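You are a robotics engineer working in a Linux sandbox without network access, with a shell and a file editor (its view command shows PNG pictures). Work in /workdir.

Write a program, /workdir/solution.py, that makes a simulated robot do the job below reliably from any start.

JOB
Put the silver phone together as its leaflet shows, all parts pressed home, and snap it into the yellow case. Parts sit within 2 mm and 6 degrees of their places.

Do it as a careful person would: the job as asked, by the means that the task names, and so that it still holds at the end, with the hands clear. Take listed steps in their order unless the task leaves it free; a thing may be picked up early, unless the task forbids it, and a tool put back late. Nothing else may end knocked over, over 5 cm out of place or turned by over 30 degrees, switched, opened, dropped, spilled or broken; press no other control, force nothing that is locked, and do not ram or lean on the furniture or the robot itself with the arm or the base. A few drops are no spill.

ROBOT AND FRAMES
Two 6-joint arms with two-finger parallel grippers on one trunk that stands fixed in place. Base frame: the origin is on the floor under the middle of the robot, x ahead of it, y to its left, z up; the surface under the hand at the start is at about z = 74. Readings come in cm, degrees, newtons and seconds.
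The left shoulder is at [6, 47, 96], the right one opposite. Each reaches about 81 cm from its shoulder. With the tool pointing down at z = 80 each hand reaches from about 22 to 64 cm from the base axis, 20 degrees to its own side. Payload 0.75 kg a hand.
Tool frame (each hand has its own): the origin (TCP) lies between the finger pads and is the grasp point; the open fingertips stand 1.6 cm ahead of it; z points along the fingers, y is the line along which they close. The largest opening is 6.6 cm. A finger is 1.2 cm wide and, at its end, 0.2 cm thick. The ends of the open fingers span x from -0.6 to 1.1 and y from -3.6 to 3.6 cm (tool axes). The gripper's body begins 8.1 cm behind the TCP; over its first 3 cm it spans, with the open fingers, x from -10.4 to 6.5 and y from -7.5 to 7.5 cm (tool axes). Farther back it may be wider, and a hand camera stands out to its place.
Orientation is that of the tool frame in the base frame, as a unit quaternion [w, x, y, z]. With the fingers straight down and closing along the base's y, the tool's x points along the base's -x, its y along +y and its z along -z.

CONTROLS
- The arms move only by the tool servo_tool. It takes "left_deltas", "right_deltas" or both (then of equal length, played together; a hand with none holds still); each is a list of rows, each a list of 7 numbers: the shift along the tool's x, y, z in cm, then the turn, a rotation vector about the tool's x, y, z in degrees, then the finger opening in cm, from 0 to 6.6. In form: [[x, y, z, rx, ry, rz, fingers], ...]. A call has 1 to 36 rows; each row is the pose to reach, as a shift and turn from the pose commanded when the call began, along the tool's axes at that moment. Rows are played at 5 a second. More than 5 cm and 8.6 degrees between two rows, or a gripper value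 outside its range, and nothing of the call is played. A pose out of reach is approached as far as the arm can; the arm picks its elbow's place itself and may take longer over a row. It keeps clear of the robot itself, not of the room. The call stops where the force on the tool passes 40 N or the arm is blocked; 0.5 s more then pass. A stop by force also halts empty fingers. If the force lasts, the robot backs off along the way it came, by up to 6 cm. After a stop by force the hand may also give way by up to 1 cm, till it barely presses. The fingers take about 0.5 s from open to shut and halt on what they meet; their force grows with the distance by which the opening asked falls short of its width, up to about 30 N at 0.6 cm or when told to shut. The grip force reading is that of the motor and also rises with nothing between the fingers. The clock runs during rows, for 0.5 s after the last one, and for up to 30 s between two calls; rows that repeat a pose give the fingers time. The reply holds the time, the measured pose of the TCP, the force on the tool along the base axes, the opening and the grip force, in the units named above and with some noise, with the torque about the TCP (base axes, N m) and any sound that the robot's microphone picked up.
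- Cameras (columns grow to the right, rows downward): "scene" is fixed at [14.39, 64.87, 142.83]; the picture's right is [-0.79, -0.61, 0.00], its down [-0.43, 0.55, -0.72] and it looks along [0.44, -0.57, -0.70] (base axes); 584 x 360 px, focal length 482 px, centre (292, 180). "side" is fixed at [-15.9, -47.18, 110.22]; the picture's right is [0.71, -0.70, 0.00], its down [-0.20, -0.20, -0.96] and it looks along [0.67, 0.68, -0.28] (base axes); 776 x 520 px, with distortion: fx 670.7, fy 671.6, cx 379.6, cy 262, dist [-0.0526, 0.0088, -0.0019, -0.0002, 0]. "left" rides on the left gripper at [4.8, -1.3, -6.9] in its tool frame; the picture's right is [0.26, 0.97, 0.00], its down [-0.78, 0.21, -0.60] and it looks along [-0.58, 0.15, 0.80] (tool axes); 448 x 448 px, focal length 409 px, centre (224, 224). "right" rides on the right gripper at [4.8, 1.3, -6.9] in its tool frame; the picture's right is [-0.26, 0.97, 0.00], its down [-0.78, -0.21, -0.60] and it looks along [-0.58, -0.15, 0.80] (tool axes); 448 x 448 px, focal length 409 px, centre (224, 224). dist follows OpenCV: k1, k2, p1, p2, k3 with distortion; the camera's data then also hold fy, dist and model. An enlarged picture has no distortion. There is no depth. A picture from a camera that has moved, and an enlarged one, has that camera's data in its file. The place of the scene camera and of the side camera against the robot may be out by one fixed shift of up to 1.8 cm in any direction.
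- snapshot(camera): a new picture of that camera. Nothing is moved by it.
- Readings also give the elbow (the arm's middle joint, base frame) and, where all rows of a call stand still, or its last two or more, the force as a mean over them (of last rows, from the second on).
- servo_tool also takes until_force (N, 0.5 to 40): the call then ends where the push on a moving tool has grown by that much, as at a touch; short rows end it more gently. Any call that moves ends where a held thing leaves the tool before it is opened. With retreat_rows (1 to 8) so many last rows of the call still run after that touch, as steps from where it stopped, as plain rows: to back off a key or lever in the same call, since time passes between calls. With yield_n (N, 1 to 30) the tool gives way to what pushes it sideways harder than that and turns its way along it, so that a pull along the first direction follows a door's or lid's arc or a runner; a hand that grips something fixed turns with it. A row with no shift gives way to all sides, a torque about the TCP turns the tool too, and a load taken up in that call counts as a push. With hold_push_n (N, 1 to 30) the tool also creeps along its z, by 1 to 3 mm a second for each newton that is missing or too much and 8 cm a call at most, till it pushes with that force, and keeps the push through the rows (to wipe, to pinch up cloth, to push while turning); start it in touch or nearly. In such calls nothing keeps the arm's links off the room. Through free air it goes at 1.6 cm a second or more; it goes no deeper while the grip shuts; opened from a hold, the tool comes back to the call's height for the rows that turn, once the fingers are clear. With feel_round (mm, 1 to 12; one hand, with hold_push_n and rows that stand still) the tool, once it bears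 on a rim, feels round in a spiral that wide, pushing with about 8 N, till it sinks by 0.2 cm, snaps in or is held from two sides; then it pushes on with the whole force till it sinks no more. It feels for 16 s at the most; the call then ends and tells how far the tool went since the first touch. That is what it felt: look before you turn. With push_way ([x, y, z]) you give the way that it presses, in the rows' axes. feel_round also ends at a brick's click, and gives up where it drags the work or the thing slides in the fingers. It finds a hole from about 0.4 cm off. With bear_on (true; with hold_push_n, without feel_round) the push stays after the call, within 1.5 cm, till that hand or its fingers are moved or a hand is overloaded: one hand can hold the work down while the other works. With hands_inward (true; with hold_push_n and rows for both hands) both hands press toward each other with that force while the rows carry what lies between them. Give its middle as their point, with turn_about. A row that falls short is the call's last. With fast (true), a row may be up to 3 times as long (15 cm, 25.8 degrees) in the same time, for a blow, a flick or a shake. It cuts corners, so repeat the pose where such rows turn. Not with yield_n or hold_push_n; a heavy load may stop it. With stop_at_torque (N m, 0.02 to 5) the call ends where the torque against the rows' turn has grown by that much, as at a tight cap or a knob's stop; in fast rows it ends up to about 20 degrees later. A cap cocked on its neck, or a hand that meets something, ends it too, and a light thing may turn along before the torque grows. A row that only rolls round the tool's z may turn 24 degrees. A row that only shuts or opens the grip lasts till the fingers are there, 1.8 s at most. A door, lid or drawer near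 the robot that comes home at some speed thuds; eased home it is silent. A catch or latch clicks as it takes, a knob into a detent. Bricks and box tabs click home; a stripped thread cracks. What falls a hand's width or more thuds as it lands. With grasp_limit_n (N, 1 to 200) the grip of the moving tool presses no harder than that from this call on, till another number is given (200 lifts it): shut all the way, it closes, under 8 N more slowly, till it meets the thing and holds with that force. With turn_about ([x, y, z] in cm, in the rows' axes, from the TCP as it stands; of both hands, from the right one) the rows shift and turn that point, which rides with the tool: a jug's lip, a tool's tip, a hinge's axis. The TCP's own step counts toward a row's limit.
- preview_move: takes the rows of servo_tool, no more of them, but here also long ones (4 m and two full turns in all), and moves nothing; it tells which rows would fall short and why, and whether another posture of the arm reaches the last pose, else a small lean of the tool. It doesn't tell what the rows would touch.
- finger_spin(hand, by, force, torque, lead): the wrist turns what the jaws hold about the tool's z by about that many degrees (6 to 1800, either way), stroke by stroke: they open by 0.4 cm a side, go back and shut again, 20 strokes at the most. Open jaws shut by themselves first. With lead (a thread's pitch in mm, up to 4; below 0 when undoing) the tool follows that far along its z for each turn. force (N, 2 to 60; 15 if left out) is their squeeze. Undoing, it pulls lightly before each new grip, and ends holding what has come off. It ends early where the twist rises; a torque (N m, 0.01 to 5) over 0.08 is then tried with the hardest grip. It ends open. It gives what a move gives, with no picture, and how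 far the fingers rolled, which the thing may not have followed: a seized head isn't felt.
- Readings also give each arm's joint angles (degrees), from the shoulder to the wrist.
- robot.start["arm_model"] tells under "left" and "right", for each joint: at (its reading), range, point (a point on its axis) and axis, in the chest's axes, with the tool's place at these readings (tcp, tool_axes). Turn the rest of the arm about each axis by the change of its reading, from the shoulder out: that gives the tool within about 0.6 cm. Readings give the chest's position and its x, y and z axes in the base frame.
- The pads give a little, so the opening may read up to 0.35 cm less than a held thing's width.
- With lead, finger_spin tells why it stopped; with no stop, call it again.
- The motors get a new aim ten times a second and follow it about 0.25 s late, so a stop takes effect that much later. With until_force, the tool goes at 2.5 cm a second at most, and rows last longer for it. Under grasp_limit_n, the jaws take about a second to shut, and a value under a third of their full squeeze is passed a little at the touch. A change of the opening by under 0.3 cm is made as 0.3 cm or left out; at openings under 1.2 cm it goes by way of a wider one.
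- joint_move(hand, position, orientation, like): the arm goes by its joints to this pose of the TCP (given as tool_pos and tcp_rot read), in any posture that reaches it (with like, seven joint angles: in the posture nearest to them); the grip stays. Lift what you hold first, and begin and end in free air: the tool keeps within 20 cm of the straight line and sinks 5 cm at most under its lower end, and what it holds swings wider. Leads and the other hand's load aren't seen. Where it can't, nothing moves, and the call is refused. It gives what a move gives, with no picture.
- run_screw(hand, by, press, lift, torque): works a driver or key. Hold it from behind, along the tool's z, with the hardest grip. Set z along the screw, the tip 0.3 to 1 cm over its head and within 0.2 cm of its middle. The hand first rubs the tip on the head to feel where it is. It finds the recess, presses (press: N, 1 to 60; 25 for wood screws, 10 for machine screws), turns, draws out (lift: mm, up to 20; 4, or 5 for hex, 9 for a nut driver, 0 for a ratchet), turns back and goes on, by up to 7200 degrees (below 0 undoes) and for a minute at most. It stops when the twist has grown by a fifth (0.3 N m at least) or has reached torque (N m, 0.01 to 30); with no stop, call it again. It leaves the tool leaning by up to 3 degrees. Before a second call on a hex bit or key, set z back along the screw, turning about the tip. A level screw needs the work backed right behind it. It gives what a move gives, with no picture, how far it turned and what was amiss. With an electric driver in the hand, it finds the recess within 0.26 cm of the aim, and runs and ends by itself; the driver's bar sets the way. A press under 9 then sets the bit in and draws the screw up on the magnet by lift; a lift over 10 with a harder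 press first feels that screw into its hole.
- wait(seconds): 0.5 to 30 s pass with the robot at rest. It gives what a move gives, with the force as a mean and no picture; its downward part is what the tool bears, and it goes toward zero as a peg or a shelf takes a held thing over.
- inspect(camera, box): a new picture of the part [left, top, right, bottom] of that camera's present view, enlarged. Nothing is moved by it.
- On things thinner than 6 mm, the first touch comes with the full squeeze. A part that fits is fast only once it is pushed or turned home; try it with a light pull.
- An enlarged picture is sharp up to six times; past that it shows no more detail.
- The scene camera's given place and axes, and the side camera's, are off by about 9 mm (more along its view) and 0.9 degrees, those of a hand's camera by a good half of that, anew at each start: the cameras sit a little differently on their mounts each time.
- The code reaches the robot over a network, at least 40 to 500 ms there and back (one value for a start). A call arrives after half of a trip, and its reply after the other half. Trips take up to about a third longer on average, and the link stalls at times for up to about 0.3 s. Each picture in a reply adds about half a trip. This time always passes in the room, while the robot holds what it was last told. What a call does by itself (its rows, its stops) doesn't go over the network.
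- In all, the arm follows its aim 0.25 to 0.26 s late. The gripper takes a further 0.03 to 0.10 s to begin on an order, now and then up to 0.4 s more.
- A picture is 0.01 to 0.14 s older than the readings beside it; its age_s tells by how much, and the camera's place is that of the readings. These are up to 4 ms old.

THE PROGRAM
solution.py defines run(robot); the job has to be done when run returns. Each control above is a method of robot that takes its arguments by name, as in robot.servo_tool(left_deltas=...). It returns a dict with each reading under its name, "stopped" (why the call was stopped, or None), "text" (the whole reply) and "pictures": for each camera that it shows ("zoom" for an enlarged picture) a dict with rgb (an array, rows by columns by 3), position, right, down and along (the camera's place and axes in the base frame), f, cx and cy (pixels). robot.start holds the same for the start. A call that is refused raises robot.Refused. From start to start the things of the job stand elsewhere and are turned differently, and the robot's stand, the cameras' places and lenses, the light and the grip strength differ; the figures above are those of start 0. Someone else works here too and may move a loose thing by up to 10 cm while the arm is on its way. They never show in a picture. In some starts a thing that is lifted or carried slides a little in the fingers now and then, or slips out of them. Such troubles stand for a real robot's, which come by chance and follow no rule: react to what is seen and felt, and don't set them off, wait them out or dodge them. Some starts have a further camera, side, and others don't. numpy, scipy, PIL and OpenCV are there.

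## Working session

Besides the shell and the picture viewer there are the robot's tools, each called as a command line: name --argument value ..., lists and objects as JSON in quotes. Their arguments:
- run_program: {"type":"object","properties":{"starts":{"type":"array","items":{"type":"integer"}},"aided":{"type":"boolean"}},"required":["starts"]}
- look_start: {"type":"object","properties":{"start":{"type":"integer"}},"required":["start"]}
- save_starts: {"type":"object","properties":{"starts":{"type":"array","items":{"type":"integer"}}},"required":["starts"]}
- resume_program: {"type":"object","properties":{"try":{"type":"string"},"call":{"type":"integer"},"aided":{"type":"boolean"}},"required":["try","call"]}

Start 0 reads:
clock: 0.0
left_tool_pos: [32.71, 13.63, 104.56]
left_tcp_rot: [-0.004, 0.0, 1.0, 0.005]
left_wrist_force: [-0.4, -0.4, -0.4]
left_torque: [0.05, 0.02, 0.0]
left_grip_width: 6.61
left_gripper_force: 0.1
left_joint angles: [51.3, 14.0, 0.0, 74.4, 0.1, 92.4, 51.2]
left_elbow: [14.1, 36.8, 123.68]
right_tool_pos: [32.49, -14.1, 100.65]
right_tcp_rot: [-0.003, 0.0, 1.0, -0.005]
right_wrist_force: [-0.5, -0.3, 0.2]
right_torque: [0.02, 0.01, -0.01]
right_grip_width: 6.61
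right_gripper_force: 0.0
right_joint angles: [51.2, 13.2, 0.0, 82.9, -0.1, 84.5, 51.2]
right_elbow: [13.91, -37.09, 123.81]
chest position: [-0.01, -0.01, 96.0]
chest axes: [[1.0, -0.0002, 0.0], [0.0002, 1.0, 0.0], [0.0, 0.0, 1.0]]
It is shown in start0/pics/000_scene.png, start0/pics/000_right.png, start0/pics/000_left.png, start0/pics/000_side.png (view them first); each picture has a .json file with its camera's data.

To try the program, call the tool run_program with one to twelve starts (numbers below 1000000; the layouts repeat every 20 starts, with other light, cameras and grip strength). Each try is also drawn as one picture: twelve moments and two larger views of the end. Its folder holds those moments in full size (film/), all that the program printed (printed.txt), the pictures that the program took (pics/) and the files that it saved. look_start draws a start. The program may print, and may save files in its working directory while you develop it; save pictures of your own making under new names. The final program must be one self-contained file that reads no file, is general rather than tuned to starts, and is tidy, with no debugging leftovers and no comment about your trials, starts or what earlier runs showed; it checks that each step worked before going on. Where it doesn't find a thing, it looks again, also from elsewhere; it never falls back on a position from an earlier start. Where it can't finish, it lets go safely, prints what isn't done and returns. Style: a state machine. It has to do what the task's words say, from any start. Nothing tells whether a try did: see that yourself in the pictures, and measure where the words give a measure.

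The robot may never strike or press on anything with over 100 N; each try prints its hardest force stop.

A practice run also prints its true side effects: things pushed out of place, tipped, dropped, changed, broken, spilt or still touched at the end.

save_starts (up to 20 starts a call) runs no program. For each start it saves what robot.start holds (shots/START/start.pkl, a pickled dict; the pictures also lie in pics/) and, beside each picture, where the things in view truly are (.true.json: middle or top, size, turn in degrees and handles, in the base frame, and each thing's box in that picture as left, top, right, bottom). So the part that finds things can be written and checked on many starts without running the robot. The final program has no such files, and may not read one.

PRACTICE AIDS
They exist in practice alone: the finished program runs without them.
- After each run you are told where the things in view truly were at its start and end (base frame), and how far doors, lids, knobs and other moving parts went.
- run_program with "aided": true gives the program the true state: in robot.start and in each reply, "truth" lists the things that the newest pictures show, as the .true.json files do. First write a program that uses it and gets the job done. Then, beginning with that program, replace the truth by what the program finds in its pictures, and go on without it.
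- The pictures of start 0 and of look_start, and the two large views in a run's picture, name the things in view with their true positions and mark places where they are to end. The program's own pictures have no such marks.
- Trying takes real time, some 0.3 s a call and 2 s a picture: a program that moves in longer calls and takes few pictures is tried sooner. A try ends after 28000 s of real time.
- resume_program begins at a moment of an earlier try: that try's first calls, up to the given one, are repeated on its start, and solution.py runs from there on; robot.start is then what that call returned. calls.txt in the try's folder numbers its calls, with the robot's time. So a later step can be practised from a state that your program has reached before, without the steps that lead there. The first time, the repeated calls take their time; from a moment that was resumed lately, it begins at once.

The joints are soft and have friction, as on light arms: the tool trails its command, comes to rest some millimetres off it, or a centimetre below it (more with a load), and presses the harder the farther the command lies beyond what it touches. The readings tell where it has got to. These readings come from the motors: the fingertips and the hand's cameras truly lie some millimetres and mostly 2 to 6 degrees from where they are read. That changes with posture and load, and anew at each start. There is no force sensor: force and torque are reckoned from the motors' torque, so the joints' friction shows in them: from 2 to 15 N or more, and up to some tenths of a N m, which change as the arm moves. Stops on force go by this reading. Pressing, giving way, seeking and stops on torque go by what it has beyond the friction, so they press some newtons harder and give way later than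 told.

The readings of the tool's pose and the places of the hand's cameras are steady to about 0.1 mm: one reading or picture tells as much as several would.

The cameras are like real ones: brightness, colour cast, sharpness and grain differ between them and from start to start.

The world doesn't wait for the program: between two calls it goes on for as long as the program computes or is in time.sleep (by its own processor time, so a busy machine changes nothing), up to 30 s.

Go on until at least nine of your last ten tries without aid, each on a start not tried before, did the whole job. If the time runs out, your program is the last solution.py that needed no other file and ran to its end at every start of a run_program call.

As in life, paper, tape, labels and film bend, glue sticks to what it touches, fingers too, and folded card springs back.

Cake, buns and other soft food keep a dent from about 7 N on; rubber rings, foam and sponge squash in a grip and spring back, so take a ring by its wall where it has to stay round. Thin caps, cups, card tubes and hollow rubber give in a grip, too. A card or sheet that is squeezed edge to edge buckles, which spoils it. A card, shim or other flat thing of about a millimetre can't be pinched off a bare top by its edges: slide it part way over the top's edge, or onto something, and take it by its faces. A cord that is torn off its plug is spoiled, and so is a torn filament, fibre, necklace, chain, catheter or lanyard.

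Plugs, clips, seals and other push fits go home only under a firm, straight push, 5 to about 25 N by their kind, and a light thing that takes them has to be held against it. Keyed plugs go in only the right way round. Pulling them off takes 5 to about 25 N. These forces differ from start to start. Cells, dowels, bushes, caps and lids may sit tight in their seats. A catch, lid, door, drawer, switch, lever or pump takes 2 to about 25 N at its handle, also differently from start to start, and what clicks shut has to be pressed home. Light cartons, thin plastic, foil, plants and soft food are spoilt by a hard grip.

```bash
cd /workdir; ls -laR . | head -60; cat start0/pics/*.json; nproc; free -g; python3 -c "import sys,numpy,scipy,cv2,PIL;print(sys.version,numpy.__version__,scipy.__version__,cv2.__version__,PIL.__version__)"
```

```text
.:
total 16
drwxr-xr-x  4 agent agent 4096 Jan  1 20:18 .
drwxr-xr-x 22 root  root  4096 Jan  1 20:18 ..
drwxr-xr-x  2 agent agent 4096 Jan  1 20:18 pics
drwxr-xr-x  3 agent agent 4096 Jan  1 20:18 start0

./pics:
total 8
drwxr-xr-x 2 agent agent 4096 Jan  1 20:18 .
drwxr-xr-x 4 agent agent 4096 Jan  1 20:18 ..

./start0:
total 12
drwxr-xr-x 3 agent agent 4096 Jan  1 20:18 .
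drwxr-xr-x 4 agent agent 4096 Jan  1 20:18 ..
drwxr-xr-x 2 agent agent 4096 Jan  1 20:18 pics

./start0/pics:
total 1440
drwxr-xr-x 2 agent agent   4096 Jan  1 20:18 .
drwxr-xr-x 3 agent agent   4096 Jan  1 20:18 ..
-rw-r--r-- 1 agent agent    194 Jan  1  1970 000_left.json
-rw-r--r-- 1 agent agent 346290 Jan  1  1970 000_left.png
-rw-r--r-- 1 agent agent    199 Jan  1  1970 000_right.json
-rw-r--r-- 1 agent agent 251781 Jan  1  1970 000_right.png
-rw-r--r-- 1 agent agent    196 Jan  1  1970 000_scene.json
-rw-r--r-- 1 agent agent 308170 Jan  1  1970 000_scene.png
-rw-r--r-- 1 agent agent    275 Jan  1  1970 000_side.json
-rw-r--r-- 1 agent agent 533339 Jan  1  1970 000_side.png
{"position": [27.86, 12.4, 111.58], "right": [-0.2551, 0.9669, 0.0116], "down": [0.7817, 0.1991, 0.591], "along": [0.5691, 0.1598, -0.8066], "f": 408.8, "cx": 224.0, "cy": 224.0, "age_s": 0.028}{"position": [27.83, -12.85, 107.57], "right": [0.2553, 0.9667, -0.0123], "down": [0.7798, -0.1984, 0.5937], "along": [0.5716, -0.1612, -0.8046], "f": 408.8, "cx": 224.0, "cy": 224.0, "age_s": 0.031}{"position": [14.39, 64.87, 142.83], "right": [-0.7923, -0.6102, 0.0], "down": [-0.4254, 0.5523, -0.7169], "along": [0.4374, -0.568, -0.6971], "f": 482.0, "cx": 292.0, "cy": 180.0, "age_s": 0.018}{"position": [-15.9, -47.18, 110.22], "right": [0.713, -0.7012, 0.0], "down": [-0.1968, -0.2001, -0.9598], "along": [0.673, 0.6843, -0.2807], "f": 670.7, "cx": 379.6, "cy": 262.0, "fy": 671.6, "dist": [-0.0526, 0.0088, -0.0019, -0.0002, 0], "model": "radial", "age_s": 0.033}2
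               total        used        free      shared  buff/cache   available
Mem:               3           0           3           0           0           3
Swap:              0           0           0
3.13.15 (main, Aug  5 2026, 12:25:43) [GCC 15.3.0] 2.3.5 1.16.1 4.12.0 12.3.0
```

View /workdir/start0/pics/000_scene.png

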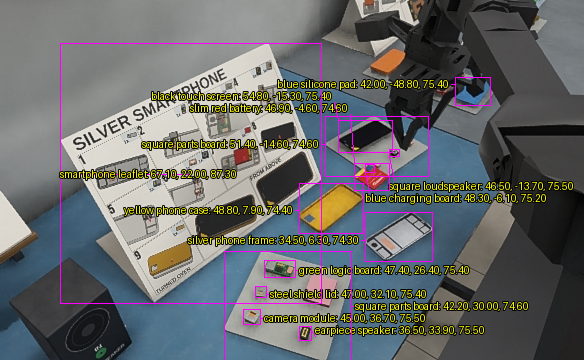

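View /workdir/start0/pics/000_right.png

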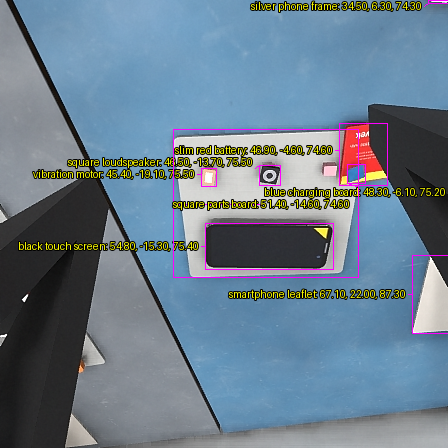

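View /workdir/start0/pics/000_left.png

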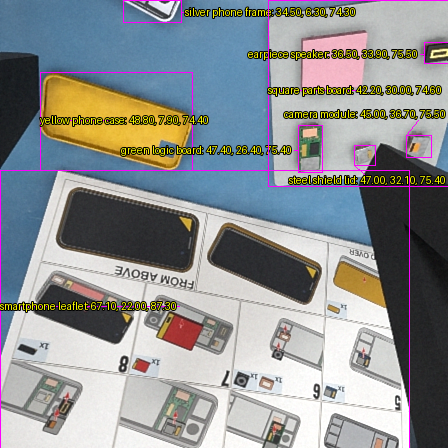

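View /workdir/start0/pics/000_side.png

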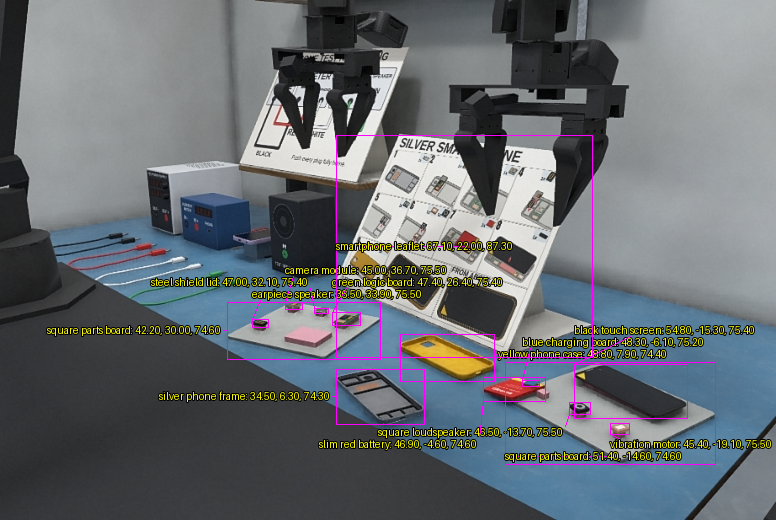

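save_starts --starts '[0,1,2,3,4,5,6,7,8,9,10,11,12,13,14,15,16,17,18,19]'

```text
shots/0: start.pkl, pics/000_scene.true.json, pics/000_right.true.json, pics/000_left.true.json, pics/000_side.true.json
shots/1: start.pkl, pics/000_scene.true.json, pics/000_right.true.json, pics/000_left.true.json, pics/000_side.true.json
shots/2: start.pkl, pics/000_scene.true.json, pics/000_right.true.json, pics/000_left.true.json, pics/000_side.true.json
shots/3: start.pkl, pics/000_scene.true.json, pics/000_right.true.json, pics/000_left.true.json, pics/000_side.true.json
shots/4: start.pkl, pics/000_scene.true.json, pics/000_right.true.json, pics/000_left.true.json, pics/000_side.true.json
shots/5: start.pkl, pics/000_scene.true.json, pics/000_right.true.json, pics/000_left.true.json, pics/000_side.true.json
shots/6: start.pkl, pics/000_scene.true.json, pics/000_right.true.json, pics/000_left.true.json, pics/000_side.true.json
shots/7: start.pkl, pics/000_scene.true.json, pics/000_right.true.json, pics/000_left.true.json, pics/000_side.true.json
shots/8: start.pkl, pics/000_scene.true.json, pics/000_right.true.json, pics/000_left.true.json, pics/000_side.true.json
shots/9: start.pkl, pics/000_scene.true.json, pics/000_right.true.json, pics/000_left.true.json, pics/000_side.true.json
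shots/10: start.pkl, pics/000_scene.true.json, pics/000_right.true.json, pics/000_left.true.json, pics/000_side.true.json
shots/11: start.pkl, pics/000_scene.true.json, pics/000_right.true.json, pics/000_left.true.json, pics/000_side.true.json
shots/12: start.pkl, pics/000_scene.true.json, pics/000_right.true.json, pics/000_left.true.json, pics/000_side.true.json
shots/13: start.pkl, pics/000_scene.true.json, pics/000_right.true.json, pics/000_left.true.json, pics/000_side.true.json
shots/14: start.pkl, pics/000_scene.true.json, pics/000_right.true.json, pics/000_left.true.json, pics/000_side.true.json
shots/15: start.pkl, pics/000_scene.true.json, pics/000_right.true.json, pics/000_left.true.json, pics/000_side.true.json
shots/16: start.pkl, pics/000_scene.true.json, pics/000_right.true.json, pics/000_left.true.json, pics/000_side.true.json
shots/17: start.pkl, pics/000_scene.true.json, pics/000_right.true.json, pics/000_left.true.json, pics/000_side.true.json
shots/18: start.pkl, pics/000_scene.true.json, pics/000_right.true.json, pics/000_left.true.json, pics/000_side.true.json
shots/19: start.pkl, pics/000_scene.true.json, pics/000_right.true.json, pics/000_left.true.json, pics/000_side.true.json
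```

look_start --start 1

```text
clock: 0.0
left_tool_pos: [32.47, 14.14, 104.46]
left_tcp_rot: [-0.004, 0.001, 1.0, 0.005]
left_wrist_force: [-0.4, 0.5, 0.4]
left_torque: [-0.01, -0.01, 0.0]
left_grip_width: 6.61
left_gripper_force: 0.1
left_joint angles: [51.1, 12.8, 0.0, 76.2, 0.0, 91.8, 51.0]
left_elbow: [13.8, 37.3, 123.9]
right_tool_pos: [33.01, -12.7, 103.7]
right_tcp_rot: [-0.004, -0.001, 1.0, -0.004]
right_wrist_force: [-0.6, -0.3, -0.4]
right_torque: [0.04, 0.03, 0.0]
right_grip_width: 6.61
right_gripper_force: 0.0
right_joint angles: [51.8, 15.8, 0.0, 73.3, 0.1, 91.6, 51.7]
right_elbow: [14.6, -36.11, 123.21]
chest position: [-0.01, 0.0, 95.99]
chest axes: [[1.0, -0.0002, 0.0], [0.0002, 1.0, 0.0], [0.0, 0.0, 1.0]]
pictures: runs/002_start1/pics/000_scene.png, runs/002_start1/pics/000_right.png, runs/002_start1/pics/000_left.png, runs/002_start1/pics/000_side.png
```

```bash
cd /workdir; ls shots/0 shots/0/pics; cat shots/0/pics/000_scene.true.json; echo; python3 -c "
import pickle
d=pickle.load(open('shots/0/start.pkl','rb'))
for k,v in d.items():
    if k=='pictures':
        for c,p in v.items(): print(c,{a:(b if a!='rgb' else b.shape) for a,b in p.items()})
    else: print(k,':',v)
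"
```

```text
shots/0:
pics
start.pkl

shots/0/pics:
000_left.json
000_left.png
000_left.true.json
000_right.json
000_right.png
000_right.true.json
000_scene.json
000_scene.png
000_scene.true.json
000_side.json
000_side.png
000_side.true.json
{"time_s": 0.0, "things": [{"name": "yellow phone case", "centre": [48.8, 7.9, 74.4], "size": [13.3, 6.4, 0.9], "yaw": -98.0, "tilt": 0, "foot_top_z": [74.0, 74.9], "box": [299, 183, 363, 233]}, {"name": "earpiece speaker", "centre": [36.5, 33.9, 75.5], "size": [1.4, 2.1, 0.4], "yaw": 19.0, "tilt": 0, "foot_top_z": [75.3, 75.7], "box": [299, 326, 311, 340]}, {"name": "square loudspeaker", "centre": [46.5, -13.7, 75.5], "size": [1.6, 1.6, 0.4], "yaw": -113.0, "tilt": 0, "foot_top_z": [75.3, 75.7], "box": [389, 149, 399, 156]}, {"name": "vibration motor", "centre": [45.4, -19.1, 75.5], "size": [1.6, 1.2, 0.4], "yaw": -21.0, "tilt": 0, "foot_top_z": [75.3, 75.7]}, {"name": "silver phone frame", "centre": [34.5, 6.3, 74.3], "size": [12.8, 5.9, 0.6], "yaw": -106.0, "tilt": 0, "foot_top_z": [74.0, 74.6], "box": [365, 212, 432, 261]}, {"name": "green logic board", "centre": [47.4, 26.4, 75.4], "size": [2.2, 5.0, 0.3], "yaw": -71.0, "tilt": 0, "foot_top_z": [75.3, 75.6], "box": [264, 260, 295, 277]}, {"name": "steel shield lid", "centre": [47.0, 32.1, 75.4], "size": [1.9, 1.7, 0.1], "yaw": -57.0, "tilt": 0, "foot_top_z": [75.3, 75.4], "box": [255, 286, 266, 297]}, {"name": "camera module", "centre": [45.0, 36.7, 75.5], "size": [1.7, 2.2, 0.4], "yaw": -80.0, "tilt": 0, "foot_top_z": [75.3, 75.7], "box": [243, 309, 260, 324]}, {"name": "blue charging board", "centre": [48.3, -6.1, 75.2], "size": [1.6, 1.5, 0.4], "yaw": 94.0, "tilt": 170, "foot_top_z": [74.9, 75.6], "box": [365, 164, 374, 172]}, {"name": "slim red battery", "centre": [46.9, -4.6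, 74.6], "size": [5.7, 5.0, 0.4], "yaw": -10.0, "tilt": 10, "foot_top_z": [74.0, 75.3], "box": [354, 163, 389, 190]}, {"name": "black touch screen", "centre": [54.8, -15.3, 75.4], "size": [12.7, 5.8, 0.3], "yaw": -104.0, "tilt": 0, "foot_top_z": [75.3, 75.6], "box": [338, 120, 392, 152]}, {"name": "square parts board", "centre": [51.4, -14.6, 74.6], "size": [17.0, 17.0, 1.3], "yaw": -101.0, "tilt": 0, "foot_top_z": [74.0, 75.3], "box": [325, 116, 428, 176]}, {"name": "square parts board", "centre": [42.2, 30.0, 74.6], "size": [17.0, 17.0, 1.3], "yaw": -71.0, "tilt": 0, "foot_top_z": [74.0, 75.3], "box": [224, 251, 351, 360]}, {"name": "smartphone leaflet", "centre": [67.1, 22.0, 87.3], "size": [42.0, 19.3, 26.5], "yaw": -97.0, "tilt": 0, "foot_top_z": [74.0, 100.5], "box": [60, 43, 321, 303]}, {"name": "blue silicone pad", "centre": [42.0, -48.8, 75.4], "size": [12.8, 5.9, 0.3], "yaw": -88.0, "tilt": 0, "foot_top_z": [75.3, 75.6], "box": [455, 77, 490, 105]}]}
stopped : None
text : clock: 0.0
left_tool_pos: [32.71, 13.63, 104.56]
left_tcp_rot: [-0.004, 0.0, 1.0, 0.005]
left_wrist_force: [-0.4, -0.4, -0.4]
left_torque: [0.05, 0.02, 0.0]
left_grip_width: 6.61
left_gripper_force: 0.1
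left_joint angles: [51.3, 14.0, 0.0, 74.4, 0.1, 92.4, 51.2]
left_elbow: [14.1, 36.8, 123.68]
right_tool_pos: [32.49, -14.1, 100.65]
right_tcp_rot: [-0.003, 0.0, 1.0, -0.005]
right_wrist_force: [-0.5, -0.3, 0.2]
right_torque: [0.02, 0.01, -0.01]
right_grip_width: 6.61
right_gripper_force: 0.0
right_joint angles: [51.2, 13.2, 0.0, 82.9, -0.1, 84.5, 51.2]
right_elbow: [13.91, -37.09, 123.81]
chest position: [-0.01, -0.01, 96.0]
chest axes: [[1.0, -0.0002, 0.0], [0.0002, 1.0, 0.0], [0.0, 0.0, 1.0]]
clock : 0.0
left_tool_pos : [32.71, 13.63, 104.56]
left_tcp_rot : [-0.004, 0.0, 1.0, 0.005]
left_wrist_force : [-0.4, -0.4, -0.4]
left_torque : [0.05, 0.02, 0.0]
left_grip_width : 6.61
left_gripper_force : 0.1
left_joint angles : [51.3, 14.0, 0.0, 74.4, 0.1, 92.4, 51.2]
left_elbow : [14.1, 36.8, 123.68]
right_tool_pos : [32.49, -14.1, 100.65]
right_tcp_rot : [-0.003, 0.0, 1.0, -0.005]
right_wrist_force : [-0.5, -0.3, 0.2]
right_torque : [0.02, 0.01, -0.01]
right_grip_width : 6.61
right_gripper_force : 0.0
right_joint angles : [51.2, 13.2, 0.0, 82.9, -0.1, 84.5, 51.2]
right_elbow : [13.91, -37.09, 123.81]
chest position : [-0.01, -0.01, 96.0]
chest axes : [[1.0, -0.0002, 0.0], [0.0002, 1.0, 0.0], [0.0, 0.0, 1.0]]
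scene {'position': array([ 14.39,  64.87, 142.83]), 'right': array([-0.7923, -0.6102,  0.    ]), 'down': array([-0.4254,  0.5523, -0.7169]), 'along': array([ 0.4374, -0.568 , -0.6971]), 'f': 482.0, 'cx': 292.0, 'cy': 180.0, 'age_s': 0.018, 'rgb': (360, 584, 3)}
right {'position': array([ 27.83, -12.85, 107.57]), 'right': array([ 0.2553,  0.9667, -0.0123]), 'down': array([ 0.7798, -0.1984,  0.5937]), 'along': array([ 0.5716, -0.1612, -0.8046]), 'f': 408.8, 'cx': 224.0, 'cy': 224.0, 'age_s': 0.031, 'rgb': (448, 448, 3)}
left {'position': array([ 27.86,  12.4 , 111.58]), 'right': array([-0.2551,  0.9669,  0.0116]), 'down': array([0.7817, 0.1991, 0.591 ]), 'along': array([ 0.5691,  0.1598, -0.8066]), 'f': 408.8, 'cx': 224.0, 'cy': 224.0, 'age_s': 0.028, 'rgb': (448, 448, 3)}
side {'position': array([-15.9 , -47.18, 110.22]), 'right': array([ 0.713 , -0.7012,  0.    ]), 'down': array([-0.1968, -0.2001, -0.9598]), 'along': array([ 0.673 ,  0.6843, -0.2807]), 'f': 670.7, 'cx': 379.6, 'cy': 262.0, 'fy': 671.6, 'dist': array([-0.0526,  0.0088, -0.0019, -0.0002,  0.    ]), 'model': 'radial', 'age_s': 0.033, 'rgb': (520, 776, 3)}
arm_model : {'left': {'at': [51.3, 13.95, 0.0, 74.42, 0.06, 92.41, 51.23], 'range': [[-175.0, 175.0], [-104.0, 70.0], [0.0, 0.0], [2.0, 178.0], [-175.0, 175.0], [-105.0, 126.0], [-175.0, 175.0]], 'point': [[6.0, 47.0, -4.8], [6.0, 47.0, 0.0], [6.0, 47.0, 0.0], [14.14, 36.85, 27.68], [26.63, 21.24, 28.25], [32.88, 13.44, 28.53], [32.79, 13.54, 18.06]], 'axis': [[0.0, 0.0, -1.0], [0.7804, 0.6252, 0.0], [0.0, 0.0, 0.0], [0.7804, 0.6252, 0.0], [-0.625, 0.7801, -0.0285], [0.7805, 0.6252, -0.0011], [0.0093, -0.0099, 0.9999]], 'slides': [False, False, False, False, False, False, False], 'tcp': [32.71, 13.64, 8.56], 'tool_axes': [[-1.0, 0.0005, 0.0085], [0.0005, 1.0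, 0.0099], [-0.0085, 0.0099, -0.9999]]}, 'right': {'at': [51.23, 13.22, 0.0, 82.93, -0.11, 84.53, 51.16], 'range': [[-175.0, 175.0], [-104.0, 70.0], [0.0, 0.0], [2.0, 178.0], [-175.0, 175.0], [-105.0, 126.0], [-175.0, 175.0]], 'point': [[6.0, -47.0, -4.81], [6.0, -47.0, 0.0], [6.0, -47.0, 0.0], [13.93, -37.13, 27.84], [26.38, -21.63, 25.7], [32.6, -13.87, 24.63], [32.54, -13.98, 14.16]], 'axis': [[0.0, 0.0, 1.0], [-0.7797, 0.6261, 0.0], [0.0, 0.0, 0.0], [-0.7797, 0.6261, 0.0], [0.6225, 0.7752, -0.1071], [-0.7798, 0.626, -0.0019], [-0.0059, -0.0103, -0.9999]], 'slides': [False, False, False, False, False, False, False], 'tcp': [32.49, -14.08, 4.66], 'tool_axes': [[-1.0, -0.0006, 0.0051], [-0.0007, 0.9999, -0.0103], [-0.0051, -0.0103, -0.9999]]}}
```

View /workdir/runs/002_start1/pics/000_scene.png

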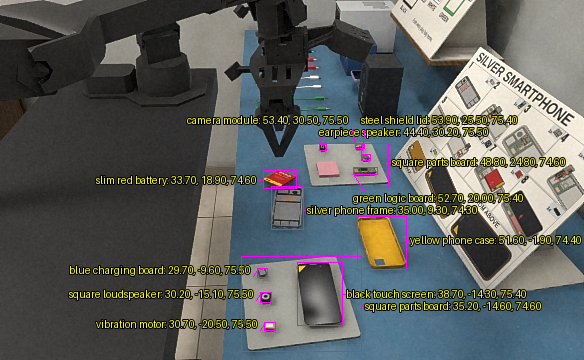

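```bash
cd /workdir; cat > show_truth.py <<'E'
import json,glob,sys
for s in range(20):
    T={}
    for f in glob.glob(f'shots/{s}/pics/*.true.json'):
        for t in json.load(open(f))['things']:
            T[(t['name'],tuple(t['centre']))]=t
    print('==',s, [f.split('_')[-1] for f in glob.glob(f'shots/{s}/pics/*.png')])
    for k in sorted(T):
        t=T[k]; print('  %-24s'%t['name'],t['centre'],t['size'],t['yaw'],t['tilt'],t['foot_top_z'], {a:b for a,b in t.items() if a not in('name','centre','size','yaw','tilt','foot_top_z','box')})
E
python3 show_truth.py
```

```text
== 0 ['scene.png', 'left.png', 'right.png', 'side.png']
  black touch screen       [54.8, -15.3, 75.4] [12.7, 5.8, 0.3] -104.0 0 [75.3, 75.6] {}
  blue charging board      [48.3, -6.1, 75.2] [1.6, 1.5, 0.4] 94.0 170 [74.9, 75.6] {}
  blue silicone pad        [42.0, -48.8, 75.4] [12.8, 5.9, 0.3] -88.0 0 [75.3, 75.6] {}
  camera module            [45.0, 36.7, 75.5] [1.7, 2.2, 0.4] -80.0 0 [75.3, 75.7] {}
  earpiece speaker         [36.5, 33.9, 75.5] [1.4, 2.1, 0.4] 19.0 0 [75.3, 75.7] {}
  green logic board        [47.4, 26.4, 75.4] [2.2, 5.0, 0.3] -71.0 0 [75.3, 75.6] {}
  silver phone frame       [34.5, 6.3, 74.3] [12.8, 5.9, 0.6] -106.0 0 [74.0, 74.6] {}
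  slim red battery         [46.9, -4.6, 74.6] [5.7, 5.0, 0.4] -10.0 10 [74.0, 75.3] {}
  smartphone leaflet       [67.1, 22.0, 87.3] [42.0, 19.3, 26.5] -97.0 0 [74.0, 100.5] {}
  square loudspeaker       [46.5, -13.7, 75.5] [1.6, 1.6, 0.4] -113.0 0 [75.3, 75.7] {}
  square parts board       [42.2, 30.0, 74.6] [17.0, 17.0, 1.3] -71.0 0 [74.0, 75.3] {}
  square parts board       [51.4, -14.6, 74.6] [17.0, 17.0, 1.3] -101.0 0 [74.0, 75.3] {}
  steel shield lid         [47.0, 32.1, 75.4] [1.9, 1.7, 0.1] -57.0 0 [75.3, 75.4] {}
  vibration motor          [45.4, -19.1, 75.5] [1.6, 1.2, 0.4] -21.0 0 [75.3, 75.7] {}
  yellow phone case        [48.8, 7.9, 74.4] [13.3, 6.4, 0.9] -98.0 0 [74.0, 74.9] {}
== 1 ['scene.png', 'left.png', 'right.png', 'side.png']
  black touch screen       [38.7, -14.3, 75.4] [12.7, 5.8, 0.3] -88.0 0 [75.3, 75.6] {}
  blue charging board      [29.7, -9.6, 75.5] [1.6, 1.5, 0.4] -77.0 0 [75.3, 75.7] {}
  camera module            [53.4, 30.5, 75.5] [1.7, 2.2, 0.4] -97.0 0 [75.3, 75.7] {}
  earpiece speaker         [44.4, 30.2, 75.5] [1.4, 2.1, 0.4] 2.0 0 [75.3, 75.7] {}
  green logic board        [52.7, 20.0, 75.4] [2.2, 5.0, 0.3] -88.0 0 [75.3, 75.6] {}
  silver phone frame       [35.0, 9.3, 74.3] [12.8, 5.9, 0.6] -96.0 0 [74.0, 74.6] {}
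  slim red battery         [33.7, 18.9, 74.6] [5.7, 5.0, 0.4] -131.0 6 [74.0, 75.1] {}
  square loudspeaker       [30.2, -15.1, 75.5] [1.6, 1.6, 0.4] -97.0 0 [75.3, 75.7] {}
  square parts board       [35.2, -14.6, 74.6] [17.0, 17.0, 1.3] -85.0 0 [74.0, 75.3] {}
  square parts board       [48.8, 24.8, 74.6] [17.0, 17.0, 1.3] -88.0 0 [74.0, 75.3] {}
  steel shield lid         [53.9, 25.5, 75.4] [1.9, 1.7, 0.1] -74.0 0 [75.3, 75.4] {}
  vibration motor          [30.7, -20.5, 75.5] [1.6, 1.2, 0.4] -5.0 0 [75.3, 75.7] {}
  yellow phone case        [51.6, -1.9, 74.4] [13.3, 6.4, 0.9] 92.0 0 [74.0, 74.9] {}
== 2 ['scene.png', 'left.png', 'right.png', 'side.png']
  black touch screen       [34.7, -20.5, 75.4] [12.7, 5.8, 0.3] -70.0 0 [75.3, 75.6] {}
  blue charging board      [24.8, -18.8, 75.5] [1.6, 1.5, 0.4] -59.0 0 [75.3, 75.7] {}
  camera module            [31.2, 27.5, 75.5] [1.7, 2.2, 0.4] -76.0 0 [75.3, 75.7] {}
  earpiece speaker         [22.9, 24.0, 75.5] [1.4, 2.1, 0.4] 23.0 0 [75.3, 75.7] {}
  green logic board        [34.4, 17.5, 75.4] [2.2, 5.0, 0.3] -67.0 0 [75.3, 75.6] {}
  silver phone frame       [27.9, -0.6, 74.3] [12.8, 5.9, 0.6] -94.0 0 [74.0, 74.6] {}
  slim red battery         [40.8, 2.6, 75.0] [5.7, 5.0, 0.4] -69.0 17 [74.0, 76.1] {}
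  smartphone leaflet       [62.3, -4.1, 87.3] [42.0, 19.3, 26.5] -104.0 0 [74.0, 100.5] {}
  square loudspeaker       [26.9, -23.8, 75.5] [1.6, 1.6, 0.4] -79.0 0 [75.3, 75.7] {}
  square parts board       [28.9, 20.6, 74.6] [17.0, 17.0, 1.3] -67.0 0 [74.0, 75.3] {}
  square parts board       [31.5, -21.8, 74.6] [17.0, 17.0, 1.3] -67.0 0 [74.0, 75.3] {}
  steel shield lid         [33.5, 23.1, 75.4] [1.9, 1.7, 0.1] -53.0 0 [75.3, 75.4] {}
  vibration motor          [29.1, -28.9, 75.5] [1.6, 1.2, 0.4] 13.0 0 [75.3, 75.7] {}
  yellow phone case        [37.8, -0.3, 74.4] [13.3, 6.4, 0.9] -79.0 0 [74.0, 74.9] {}
== 3 ['scene.png', 'left.png', 'right.png', 'side.png']
  black touch screen       [48.6, -28.8, 75.4] [12.7, 5.8, 0.3] -89.0 0 [75.3, 75.6] {}
  blue charging board      [39.7, -23.9, 75.5] [1.6, 1.5, 0.4] -78.0 0 [75.3, 75.7] {}
  blue silicone pad        [42.0, -63.8, 75.4] [12.8, 5.9, 0.3] -88.0 0 [75.3, 75.6] {}
  camera module            [42.2, 24.3, 75.5] [1.7, 2.2, 0.4] -83.0 0 [75.3, 75.7] {}
  earpiece speaker         [33.5, 21.8, 75.5] [1.4, 2.1, 0.4] 16.0 0 [75.3, 75.7] {}
  green logic board        [44.1, 13.9, 75.4] [2.2, 5.0, 0.3] -74.0 0 [75.3, 75.6] {}
  green plug               [47.2, 42.1, 74.5] [1.0, 1.0, 4.7] -90.0 90 [74.0, 74.9] {}
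  silver phone frame       [37.8, -6.8, 74.3] [12.8, 5.9, 0.6] -90.0 0 [74.0, 74.6] {}
  slim red battery         [40.9, 8.8, 74.6] [5.7, 5.0, 0.4] 12.0 9 [74.0, 75.2] {}
  smartphone leaflet       [73.3, -6.6, 87.3] [42.0, 19.3, 26.5] -98.0 0 [74.0, 100.5] {}
  square loudspeaker       [40.1, -29.4, 75.5] [1.6, 1.6, 0.4] -98.0 0 [75.3, 75.7] {}
  square parts board       [39.1, 17.7, 74.6] [17.0, 17.0, 1.3] -74.0 0 [74.0, 75.3] {}
  square parts board       [45.1, -29.0, 74.6] [17.0, 17.0, 1.3] -86.0 0 [74.0, 75.3] {}
  steel shield lid         [44.0, 19.6, 75.4] [1.9, 1.7, 0.1] -60.0 0 [75.3, 75.4] {}
  vibration motor          [40.5, -34.9, 75.5] [1.6, 1.2, 0.4] -6.0 0 [75.3, 75.7] {}
  yellow phone case        [51.4, -5.6, 74.4] [13.3, 6.4, 0.9] -43.0 0 [74.0, 74.9] {}
== 4 ['scene.png', 'left.png', 'right.png', 'side.png']
  black touch screen       [49.3, -35.4, 75.4] [12.7, 5.8, 0.3] -103.0 0 [75.3, 75.6] {}
  blue charging board      [41.9, -28.5, 75.5] [1.6, 1.5, 0.4] -92.0 0 [75.3, 75.7] {}
  camera module            [49.1, 15.0, 75.5] [1.7, 2.2, 0.4] -99.0 0 [75.3, 75.7] {}
  earpiece speaker         [40.1, 15.0, 75.5] [1.4, 2.1, 0.4] 0.0 0 [75.3, 75.7] {}Traceback (most recent call last):
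  File "/workdir/show_truth.py", line 9, in <module>
    t=T[k]; print('  %-24s'%t['name'],t['centre'],t['size'],t['yaw'],t['tilt'],t['foot_top_z'], {a:b for a,b in t.items() if a not in('name','centre','size','yaw','tilt','foot_top_z','box')})
                                                  ~^^^^^^^^
KeyError: 'size'
```

```bash
cd /workdir; mkdir -p v; python3 -c "
import cv2,numpy as np,pickle
for g in range(2):
  ims=[]
  for s in range(g*10,g*10+10):
    d=pickle.load(open(f'shots/{s}/start.pkl','rb'))
    im=d['pictures']['scene']['rgb'][:,:,::-1].copy()
    print(s,im.shape,d['pictures']['scene']['position'],d['pictures']['scene']['f'],d['pictures']['left']['f'],d['pictures']['left']['rgb'].shape,list(d['pictures']), d['left_tool_pos'],d['right_tool_pos'],d['chest position'])
    im=cv2.resize(im,(584,360))
    cv2.putText(im,str(s),(5,25),0,1,(0,0,255),2)
    ims.append(im)
  ims+= [ims[0]*0]*2
  cv2.imwrite(f'v/sc{g}.png',np.vstack([np.hstack(ims[i*3:i*3+3]) for i in range(4)]))
"
```

```text
0 (360, 584, 3) [ 14.39  64.87 142.83] 482.0 408.8 (448, 448, 3) ['scene', 'right', 'left', 'side'] [32.71, 13.63, 104.56] [32.49, -14.1, 100.65] [-0.01, -0.01, 96.0]
1 (360, 584, 3) [ 30.49 -64.23 131.9 ] 468.4 408.8 (448, 448, 3) ['scene', 'right', 'left', 'side'] [32.47, 14.14, 104.46] [33.01, -12.7, 103.7] [-0.01, 0.0, 95.99]
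2 (360, 584, 3) [ -8.45 -25.75 155.26] 437.0 408.8 (448, 448, 3) ['scene', 'right', 'left', 'side'] [28.71, 3.94, 104.81] [35.63, -21.93, 102.91] [0.01, -0.0, 96.0]
3 (360, 584, 3) [ 58.72 -60.92 143.06] 378.3 408.8 (448, 448, 3) ['scene', 'right', 'left', 'side'] [34.91, 5.47, 97.25] [33.15, -29.85, 102.43] [-0.0, 0.01, 96.0]
4 (360, 584, 3) [ 79.98 -46.37 151.24] 416.0 408.8 (448, 448, 3) ['scene', 'right', 'left', 'side'] [35.01, 5.37, 99.58] [31.28, -35.85, 107.29] [-0.0, -0.01, 96.0]
5 (360, 584, 3) [ 31.1   47.05 150.07] 420.5 408.8 (448, 448, 3) ['scene', 'right', 'left', 'side'] [28.4, 6.01, 105.69] [34.09, -24.28, 104.1] [0.0, -0.01, 96.01]
6 (360, 584, 3) [ 64.67 -40.28 150.98] 413.9 408.8 (448, 448, 3) ['scene', 'right', 'left', 'side'] [31.85, 15.56, 103.33] [33.14, -12.51, 105.82] [0.0, -0.02, 96.01]
7 (360, 584, 3) [-13.49 -48.44 129.77] 494.5 408.8 (448, 448, 3) ['scene', 'right', 'left', 'side'] [33.75, 10.77, 98.67] [36.48, -20.49, 99.54] [-0.0, 0.0, 96.0]
8 (360, 584, 3) [ 51.38 -74.2  139.21] 432.8 408.8 (448, 448, 3) ['scene', 'right', 'left', 'side'] [34.98, 5.54, 99.24] [35.44, -22.18, 98.31] [-0.01, 0.01, 96.0]
9 (360, 584, 3) [ 69.02 -42.2  156.47] 450.0 408.8 (448, 448, 3) ['scene', 'right', 'left', 'side'] [29.03, 0.83, 106.17] [33.06, -25.63, 106.58] [0.0, 0.02, 96.0]
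10 (360, 584, 3) [ 38.99  60.97 135.23] 419.5 408.8 (448, 448, 3) ['scene', 'right', 'left', 'side'] [29.01, 1.24, 106.08] [40.13, -35.51, 100.45] [-0.0, -0.02, 96.01]
11 (360, 584, 3) [ 53.24 -44.8  141.72] 405.9 408.8 (448, 448, 3) ['scene', 'right', 'left', 'side'] [39.05, 14.82, 94.7] [32.92, -12.94, 100.98] [-0.01, -0.01, 96.0]
12 (360, 584, 3) [ 63.94 -36.61 152.65] 427.2 408.8 (448, 448, 3) ['scene', 'right', 'left', 'side'] [35.5, 22.07, 96.88] [38.42, -16.52, 98.31] [0.01, -0.0, 96.0]
13 (360, 584, 3) [ 69.17 -54.82 140.51] 427.0 408.8 (448, 448, 3) ['scene', 'right', 'left', 'side'] [28.88, -1.48, 94.52] [39.24, -39.9, 106.18] [-0.01, -0.01, 95.99]
14 (360, 584, 3) [ 35.3  -68.6  134.31] 455.8 408.8 (448, 448, 3) ['scene', 'right', 'left', 'side'] [28.2, 6.72, 104.71] [36.75, -19.98, 101.53] [0.01, 0.0, 96.0]
15 (360, 584, 3) [ 13.75  73.44 129.78] 443.4 408.8 (448, 448, 3) ['scene', 'right', 'left', 'side'] [31.39, 16.48, 106.62] [32.48, -14.04, 102.63] [-0.0, 0.0, 96.01]
16 (360, 584, 3) [ 31.3  -38.27 155.21] 404.6 408.8 (448, 448, 3) ['scene', 'right', 'left', 'side'] [36.11, 21.12, 104.29] [27.56, -8.95, 107.68] [-0.02, -0.01, 96.0]
17 (360, 584, 3) [ 59.9  -66.45 143.13] 424.7 408.8 (448, 448, 3) ['scene', 'right', 'left', 'side'] [34.51, 7.75, 96.76] [38.43, -33.47, 102.48] [0.03, -0.01, 95.99]
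18 (360, 584, 3) [ 79.99 -36.94 138.51] 445.2 408.8 (448, 448, 3) ['scene', 'right', 'left', 'side'] [37.88, 17.66, 99.6] [32.91, -13.08, 100.35] [-0.0, 0.0, 96.01]
19 (360, 584, 3) [ -8.56  41.58 132.92] 481.2 408.8 (448, 448, 3) ['scene', 'right', 'left', 'side'] [35.01, 5.25, 102.01] [33.87, -28.73, 97.88] [-0.01, -0.01, 96.02]
```

```bash
cd /workdir; cat > show_truth.py <<'E'
import json,glob,sys
for s in range(20):
    T={}
    for f in glob.glob(f'shots/{s}/pics/*.true.json'):
        for t in json.load(open(f))['things']:
            T[(t['name'],tuple(t.get('centre',[])))]=t
    print('==',s)
    for k in sorted(T):
        t=T[k]
        if 'size' not in t: print('   ',t); continue
        if any(w in t['name'] for w in ['frame','case','battery','parts board','leaflet']) or t['tilt']!=0 or t['foot_top_z'][0]!=75.3:
            print('  %-14s'%t['name'][-14:],t['centre'],t['yaw'],t['tilt'],t['foot_top_z'])
E
python3 show_truth.py
```

```text
== 0
  charging board [48.3, -6.1, 75.2] 94.0 170 [74.9, 75.6]
  er phone frame [34.5, 6.3, 74.3] -106.0 0 [74.0, 74.6]
  im red battery [46.9, -4.6, 74.6] -10.0 10 [74.0, 75.3]
  tphone leaflet [67.1, 22.0, 87.3] -97.0 0 [74.0, 100.5]
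  re parts board [42.2, 30.0, 74.6] -71.0 0 [74.0, 75.3]
  re parts board [51.4, -14.6, 74.6] -101.0 0 [74.0, 75.3]
  low phone case [48.8, 7.9, 74.4] -98.0 0 [74.0, 74.9]
== 1
  er phone frame [35.0, 9.3, 74.3] -96.0 0 [74.0, 74.6]
  im red battery [33.7, 18.9, 74.6] -131.0 6 [74.0, 75.1]
  re parts board [35.2, -14.6, 74.6] -85.0 0 [74.0, 75.3]
  re parts board [48.8, 24.8, 74.6] -88.0 0 [74.0, 75.3]
  low phone case [51.6, -1.9, 74.4] 92.0 0 [74.0, 74.9]
== 2
  er phone frame [27.9, -0.6, 74.3] -94.0 0 [74.0, 74.6]
  im red battery [40.8, 2.6, 75.0] -69.0 17 [74.0, 76.1]
  tphone leaflet [62.3, -4.1, 87.3] -104.0 0 [74.0, 100.5]
  re parts board [28.9, 20.6, 74.6] -67.0 0 [74.0, 75.3]
  re parts board [31.5, -21.8, 74.6] -67.0 0 [74.0, 75.3]
  low phone case [37.8, -0.3, 74.4] -79.0 0 [74.0, 74.9]
== 3
  green plug     [47.2, 42.1, 74.5] -90.0 90 [74.0, 74.9]
  er phone frame [37.8, -6.8, 74.3] -90.0 0 [74.0, 74.6]
  im red battery [40.9, 8.8, 74.6] 12.0 9 [74.0, 75.2]
  tphone leaflet [73.3, -6.6, 87.3] -98.0 0 [74.0, 100.5]
  re parts board [39.1, 17.7, 74.6] -74.0 0 [74.0, 75.3]
  re parts board [45.1, -29.0, 74.6] -86.0 0 [74.0, 75.3]
  low phone case [51.4, -5.6, 74.4] -43.0 0 [74.0, 74.9]
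== 4
    {'name': 'green lead', 'centre': [35.9, 40.5, 74.2], 'corners': [[45.0, 37.1, 74.5], [45.0, 43.9, 74.5], [29.2, 42.8, 74.2], [29.8, 37.5, 74.2]], 'top_z': 74.5}
  green plug     [47.1, 37.1, 74.5] -90.0 90 [74.0, 74.9]
  er phone frame [36.3, -16.1, 74.3] -84.0 0 [74.0, 74.6]
  im red battery [52.5, -1.6, 74.5] 72.0 6 [74.0, 75.0]
  re parts board [44.3, 9.5, 74.6] -90.0 0 [74.0, 75.3]
  re parts board [45.9, -34.8, 74.6] -100.0 0 [74.0, 75.3]
  low phone case [50.7, -6.8, 74.7] 151.0 5 [74.0, 75.4]
== 5
  er phone frame [43.5, -5.2, 74.3] -110.0 0 [74.0, 74.6]
  im red battery [36.1, 11.1, 74.2] -158.0 0 [74.0, 74.4]
  re parts board [49.9, 18.9, 74.6] -97.0 0 [74.0, 75.3]
  re parts board [53.0, -25.8, 74.6] -108.0 0 [74.0, 75.3]
  low phone case [56.6, -5.9, 74.4] -89.0 0 [74.0, 74.9]
== 6
  er phone frame [41.8, 3.6, 74.3] -105.0 0 [74.0, 74.6]
  im red battery [55.8, 6.5, 75.1] -159.0 12 [74.1, 76.0]
  re parts board [43.1, 24.1, 74.6] -108.0 0 [74.0, 75.3]
  re parts board [45.1, -16.0, 74.6] -107.0 0 [74.0, 75.3]
  low phone case [52.9, 3.9, 74.4] -93.0 0 [74.0, 74.9]
== 7
  er phone frame [36.1, -2.5, 74.3] -86.0 0 [74.0, 74.6]
  im red battery [51.8, 6.3, 75.1] -178.0 0 [74.9, 75.3]
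  tphone leaflet [69.8, 8.4, 87.3] -91.0 0 [74.0, 100.5]
  re parts board [44.9, -23.9, 74.6] -97.0 0 [74.0, 75.3]
  re parts board [46.0, 23.1, 74.6] -82.0 0 [74.0, 75.3]
  low phone case [51.9, -0.3, 74.4] -65.0 0 [74.0, 74.9]
== 8
  er phone frame [44.3, -3.4, 74.3] -77.0 0 [74.0, 74.6]
  im red battery [47.6, -19.9, 74.6] 66.0 6 [74.0, 75.2]
  tphone leaflet [76.0, -2.9, 87.3] -71.0 0 [74.0, 100.5]
  re parts board [45.8, 18.0, 74.6] -106.0 0 [74.0, 75.3]
  re parts board [48.9, -29.3, 74.6] -82.0 0 [74.0, 75.3]
  low phone case [54.5, -4.5, 74.4] -92.0 0 [74.0, 74.9]
== 9
  er phone frame [29.4, -6.4, 74.3] -80.0 0 [74.0, 74.6]
  im red battery [55.4, 30.1, 74.2] 77.0 0 [74.0, 74.4]
  re parts board [43.5, 13.8, 74.6] -95.0 0 [74.0, 75.3]
  re parts board [44.8, -27.2, 74.6] -65.0 0 [74.0, 75.3]
  low phone case [48.3, -5.9, 74.4] -89.0 0 [74.0, 74.9]
== 10
  ng parts board [49.3, -63.8, 74.6] -90.0 0 [74.0, 75.3]
  er phone frame [29.1, -7.2, 74.3] -106.0 0 [74.0, 74.6]
  im red battery [35.8, 20.2, 74.7] 13.0 0 [74.5, 74.9]
  re parts board [36.4, 15.5, 74.6] -73.0 0 [74.0, 75.3]
  re parts board [39.6, -29.5, 74.6] -66.0 0 [74.0, 75.3]
  low phone case [46.7, -8.4, 74.4] -98.0 0 [74.0, 74.9]
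== 11
  green plug     [42.2, 52.1, 74.5] -90.0 90 [74.0, 74.9]
  er phone frame [29.1, 6.1, 74.3] -72.0 0 [74.0, 74.6]
  im red battery [30.1, 6.3, 74.7] 0.0 4 [74.3, 75.2]
  tphone leaflet [63.1, 2.2, 87.3] -100.0 0 [74.0, 100.5]
  re parts board [34.4, 26.0, 74.6] -107.0 0 [74.0, 75.3]
  re parts board [37.2, -12.2, 74.6] -93.0 0 [74.0, 75.3]
  low phone case [43.1, 6.1, 74.4] -88.0 0 [74.0, 74.9]
== 12
  green plug     [42.2, 57.1, 74.5] -90.0 90 [74.0, 74.9]
  ng parts board [49.3, -48.8, 74.6] -90.0 0 [74.0, 75.3]
  er phone frame [32.8, 7.4, 74.3] -91.0 0 [74.0, 74.6]
  im red battery [24.4, 14.8, 74.2] -143.0 0 [74.0, 74.4]
  tphone leaflet [67.4, 17.1, 87.3] -74.0 0 [74.0, 100.5]
  re parts board [33.1, 29.3, 74.6] -111.0 0 [74.0, 75.3]
  re parts board [37.1, -13.9, 74.6] -108.0 0 [74.0, 75.3]
  low phone case [44.7, 6.7, 74.4] -85.0 0 [74.0, 74.9]
== 13
  er phone frame [23.7, -9.8, 74.3] -76.0 0 [74.0, 74.6]
  im red battery [28.7, 6.5, 75.3] 129.0 17 [74.0, 76.6]
  tphone leaflet [63.2, -18.4, 87.3] -101.0 0 [74.0, 100.5]
  re parts board [32.5, 12.5, 74.6] -108.0 0 [74.0, 75.3]
  re parts board [34.7, -30.7, 74.6] -101.0 0 [74.0, 75.3]
  low phone case [41.5, -9.7, 74.4] -78.0 0 [74.0, 74.9]
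== 14
  er phone frame [40.3, 0.9, 74.3] -92.0 0 [74.0, 74.6]
  im red battery [35.3, 12.4, 74.5] 84.0 6 [74.0, 75.0]
  re parts board [43.0, -20.1, 74.6] -71.0 0 [74.0, 75.3]
  re parts board [45.6, 20.3, 74.6] -87.0 0 [74.0, 75.3]
  low phone case [57.2, 0.0, 74.4] 117.0 0 [74.0, 74.9]
== 15
  er phone frame [27.6, 6.4, 74.3] -89.0 0 [74.0, 74.6]
  im red battery [43.1, -5.8, 74.5] 84.0 5 [74.0, 75.0]
  tphone leaflet [62.7, 9.4, 87.3] -94.0 0 [74.0, 100.5]
  re parts board [31.3, 27.8, 74.6] -118.0 0 [74.0, 75.3]
  re parts board [38.0, -15.5, 74.6] -112.0 0 [74.0, 75.3]
  low phone case [40.7, 5.9, 74.4] 147.0 0 [74.0, 74.9]
== 16
  er phone frame [39.2, 12.2, 74.3] -79.0 0 [74.0, 74.6]
  im red battery [58.7, 7.5, 75.0] -2.0 11 [74.1, 75.9]
  re parts board [46.6, -13.8, 74.6] -112.0 0 [74.0, 75.3]
  re parts board [50.0, 30.3, 74.6] -97.0 0 [74.0, 75.3]
  low phone case [55.4, 8.6, 74.4] 117.0 0 [74.0, 74.9]
== 17
  green plug     [47.1, 42.1, 74.5] -90.0 90 [74.0, 74.9]
  er phone frame [34.5, -7.9, 74.3] -88.0 0 [74.0, 74.6]
  im red battery [34.9, 25.7, 74.5] -136.0 5 [74.0, 75.0]
  re parts board [35.6, -26.0, 74.6] -98.0 0 [74.0, 75.3]
  re parts board [41.4, 13.6, 74.6] -99.0 0 [74.0, 75.3]
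  low phone case [44.3, -5.9, 74.4] -74.0 0 [74.0, 74.9]
== 18
  green plug     [47.2, 52.1, 74.5] -90.0 90 [74.0, 74.9]
  er phone frame [38.4, 0.6, 74.3] -78.0 0 [74.0, 74.6]
  im red battery [50.0, 31.0, 74.5] 169.0 5 [74.0, 75.0]
  tphone leaflet [68.9, 2.8, 87.3] -98.0 0 [74.0, 100.5]
  re parts board [37.7, 25.5, 74.6] -122.0 0 [74.0, 75.3]
  re parts board [37.9, -17.4, 74.6] -90.0 0 [74.0, 75.3]
  low phone case [51.1, 1.8, 74.4] -87.0 0 [74.0, 74.9]
== 19
  er phone frame [29.4, -3.5, 74.3] -125.0 0 [74.0, 74.6]
  im red battery [26.8, 0.8, 74.6] -108.0 8 [74.0, 75.3]
  tphone leaflet [67.8, 3.0, 87.3] -79.0 0 [74.0, 100.5]
  re parts board [38.5, 15.1, 74.6] -99.0 0 [74.0, 75.3]
  re parts board [43.3, -28.3, 74.6] -94.0 0 [74.0, 75.3]
  low phone case [43.3, -4.7, 74.4] -78.0 0 [74.0, 74.9]
```

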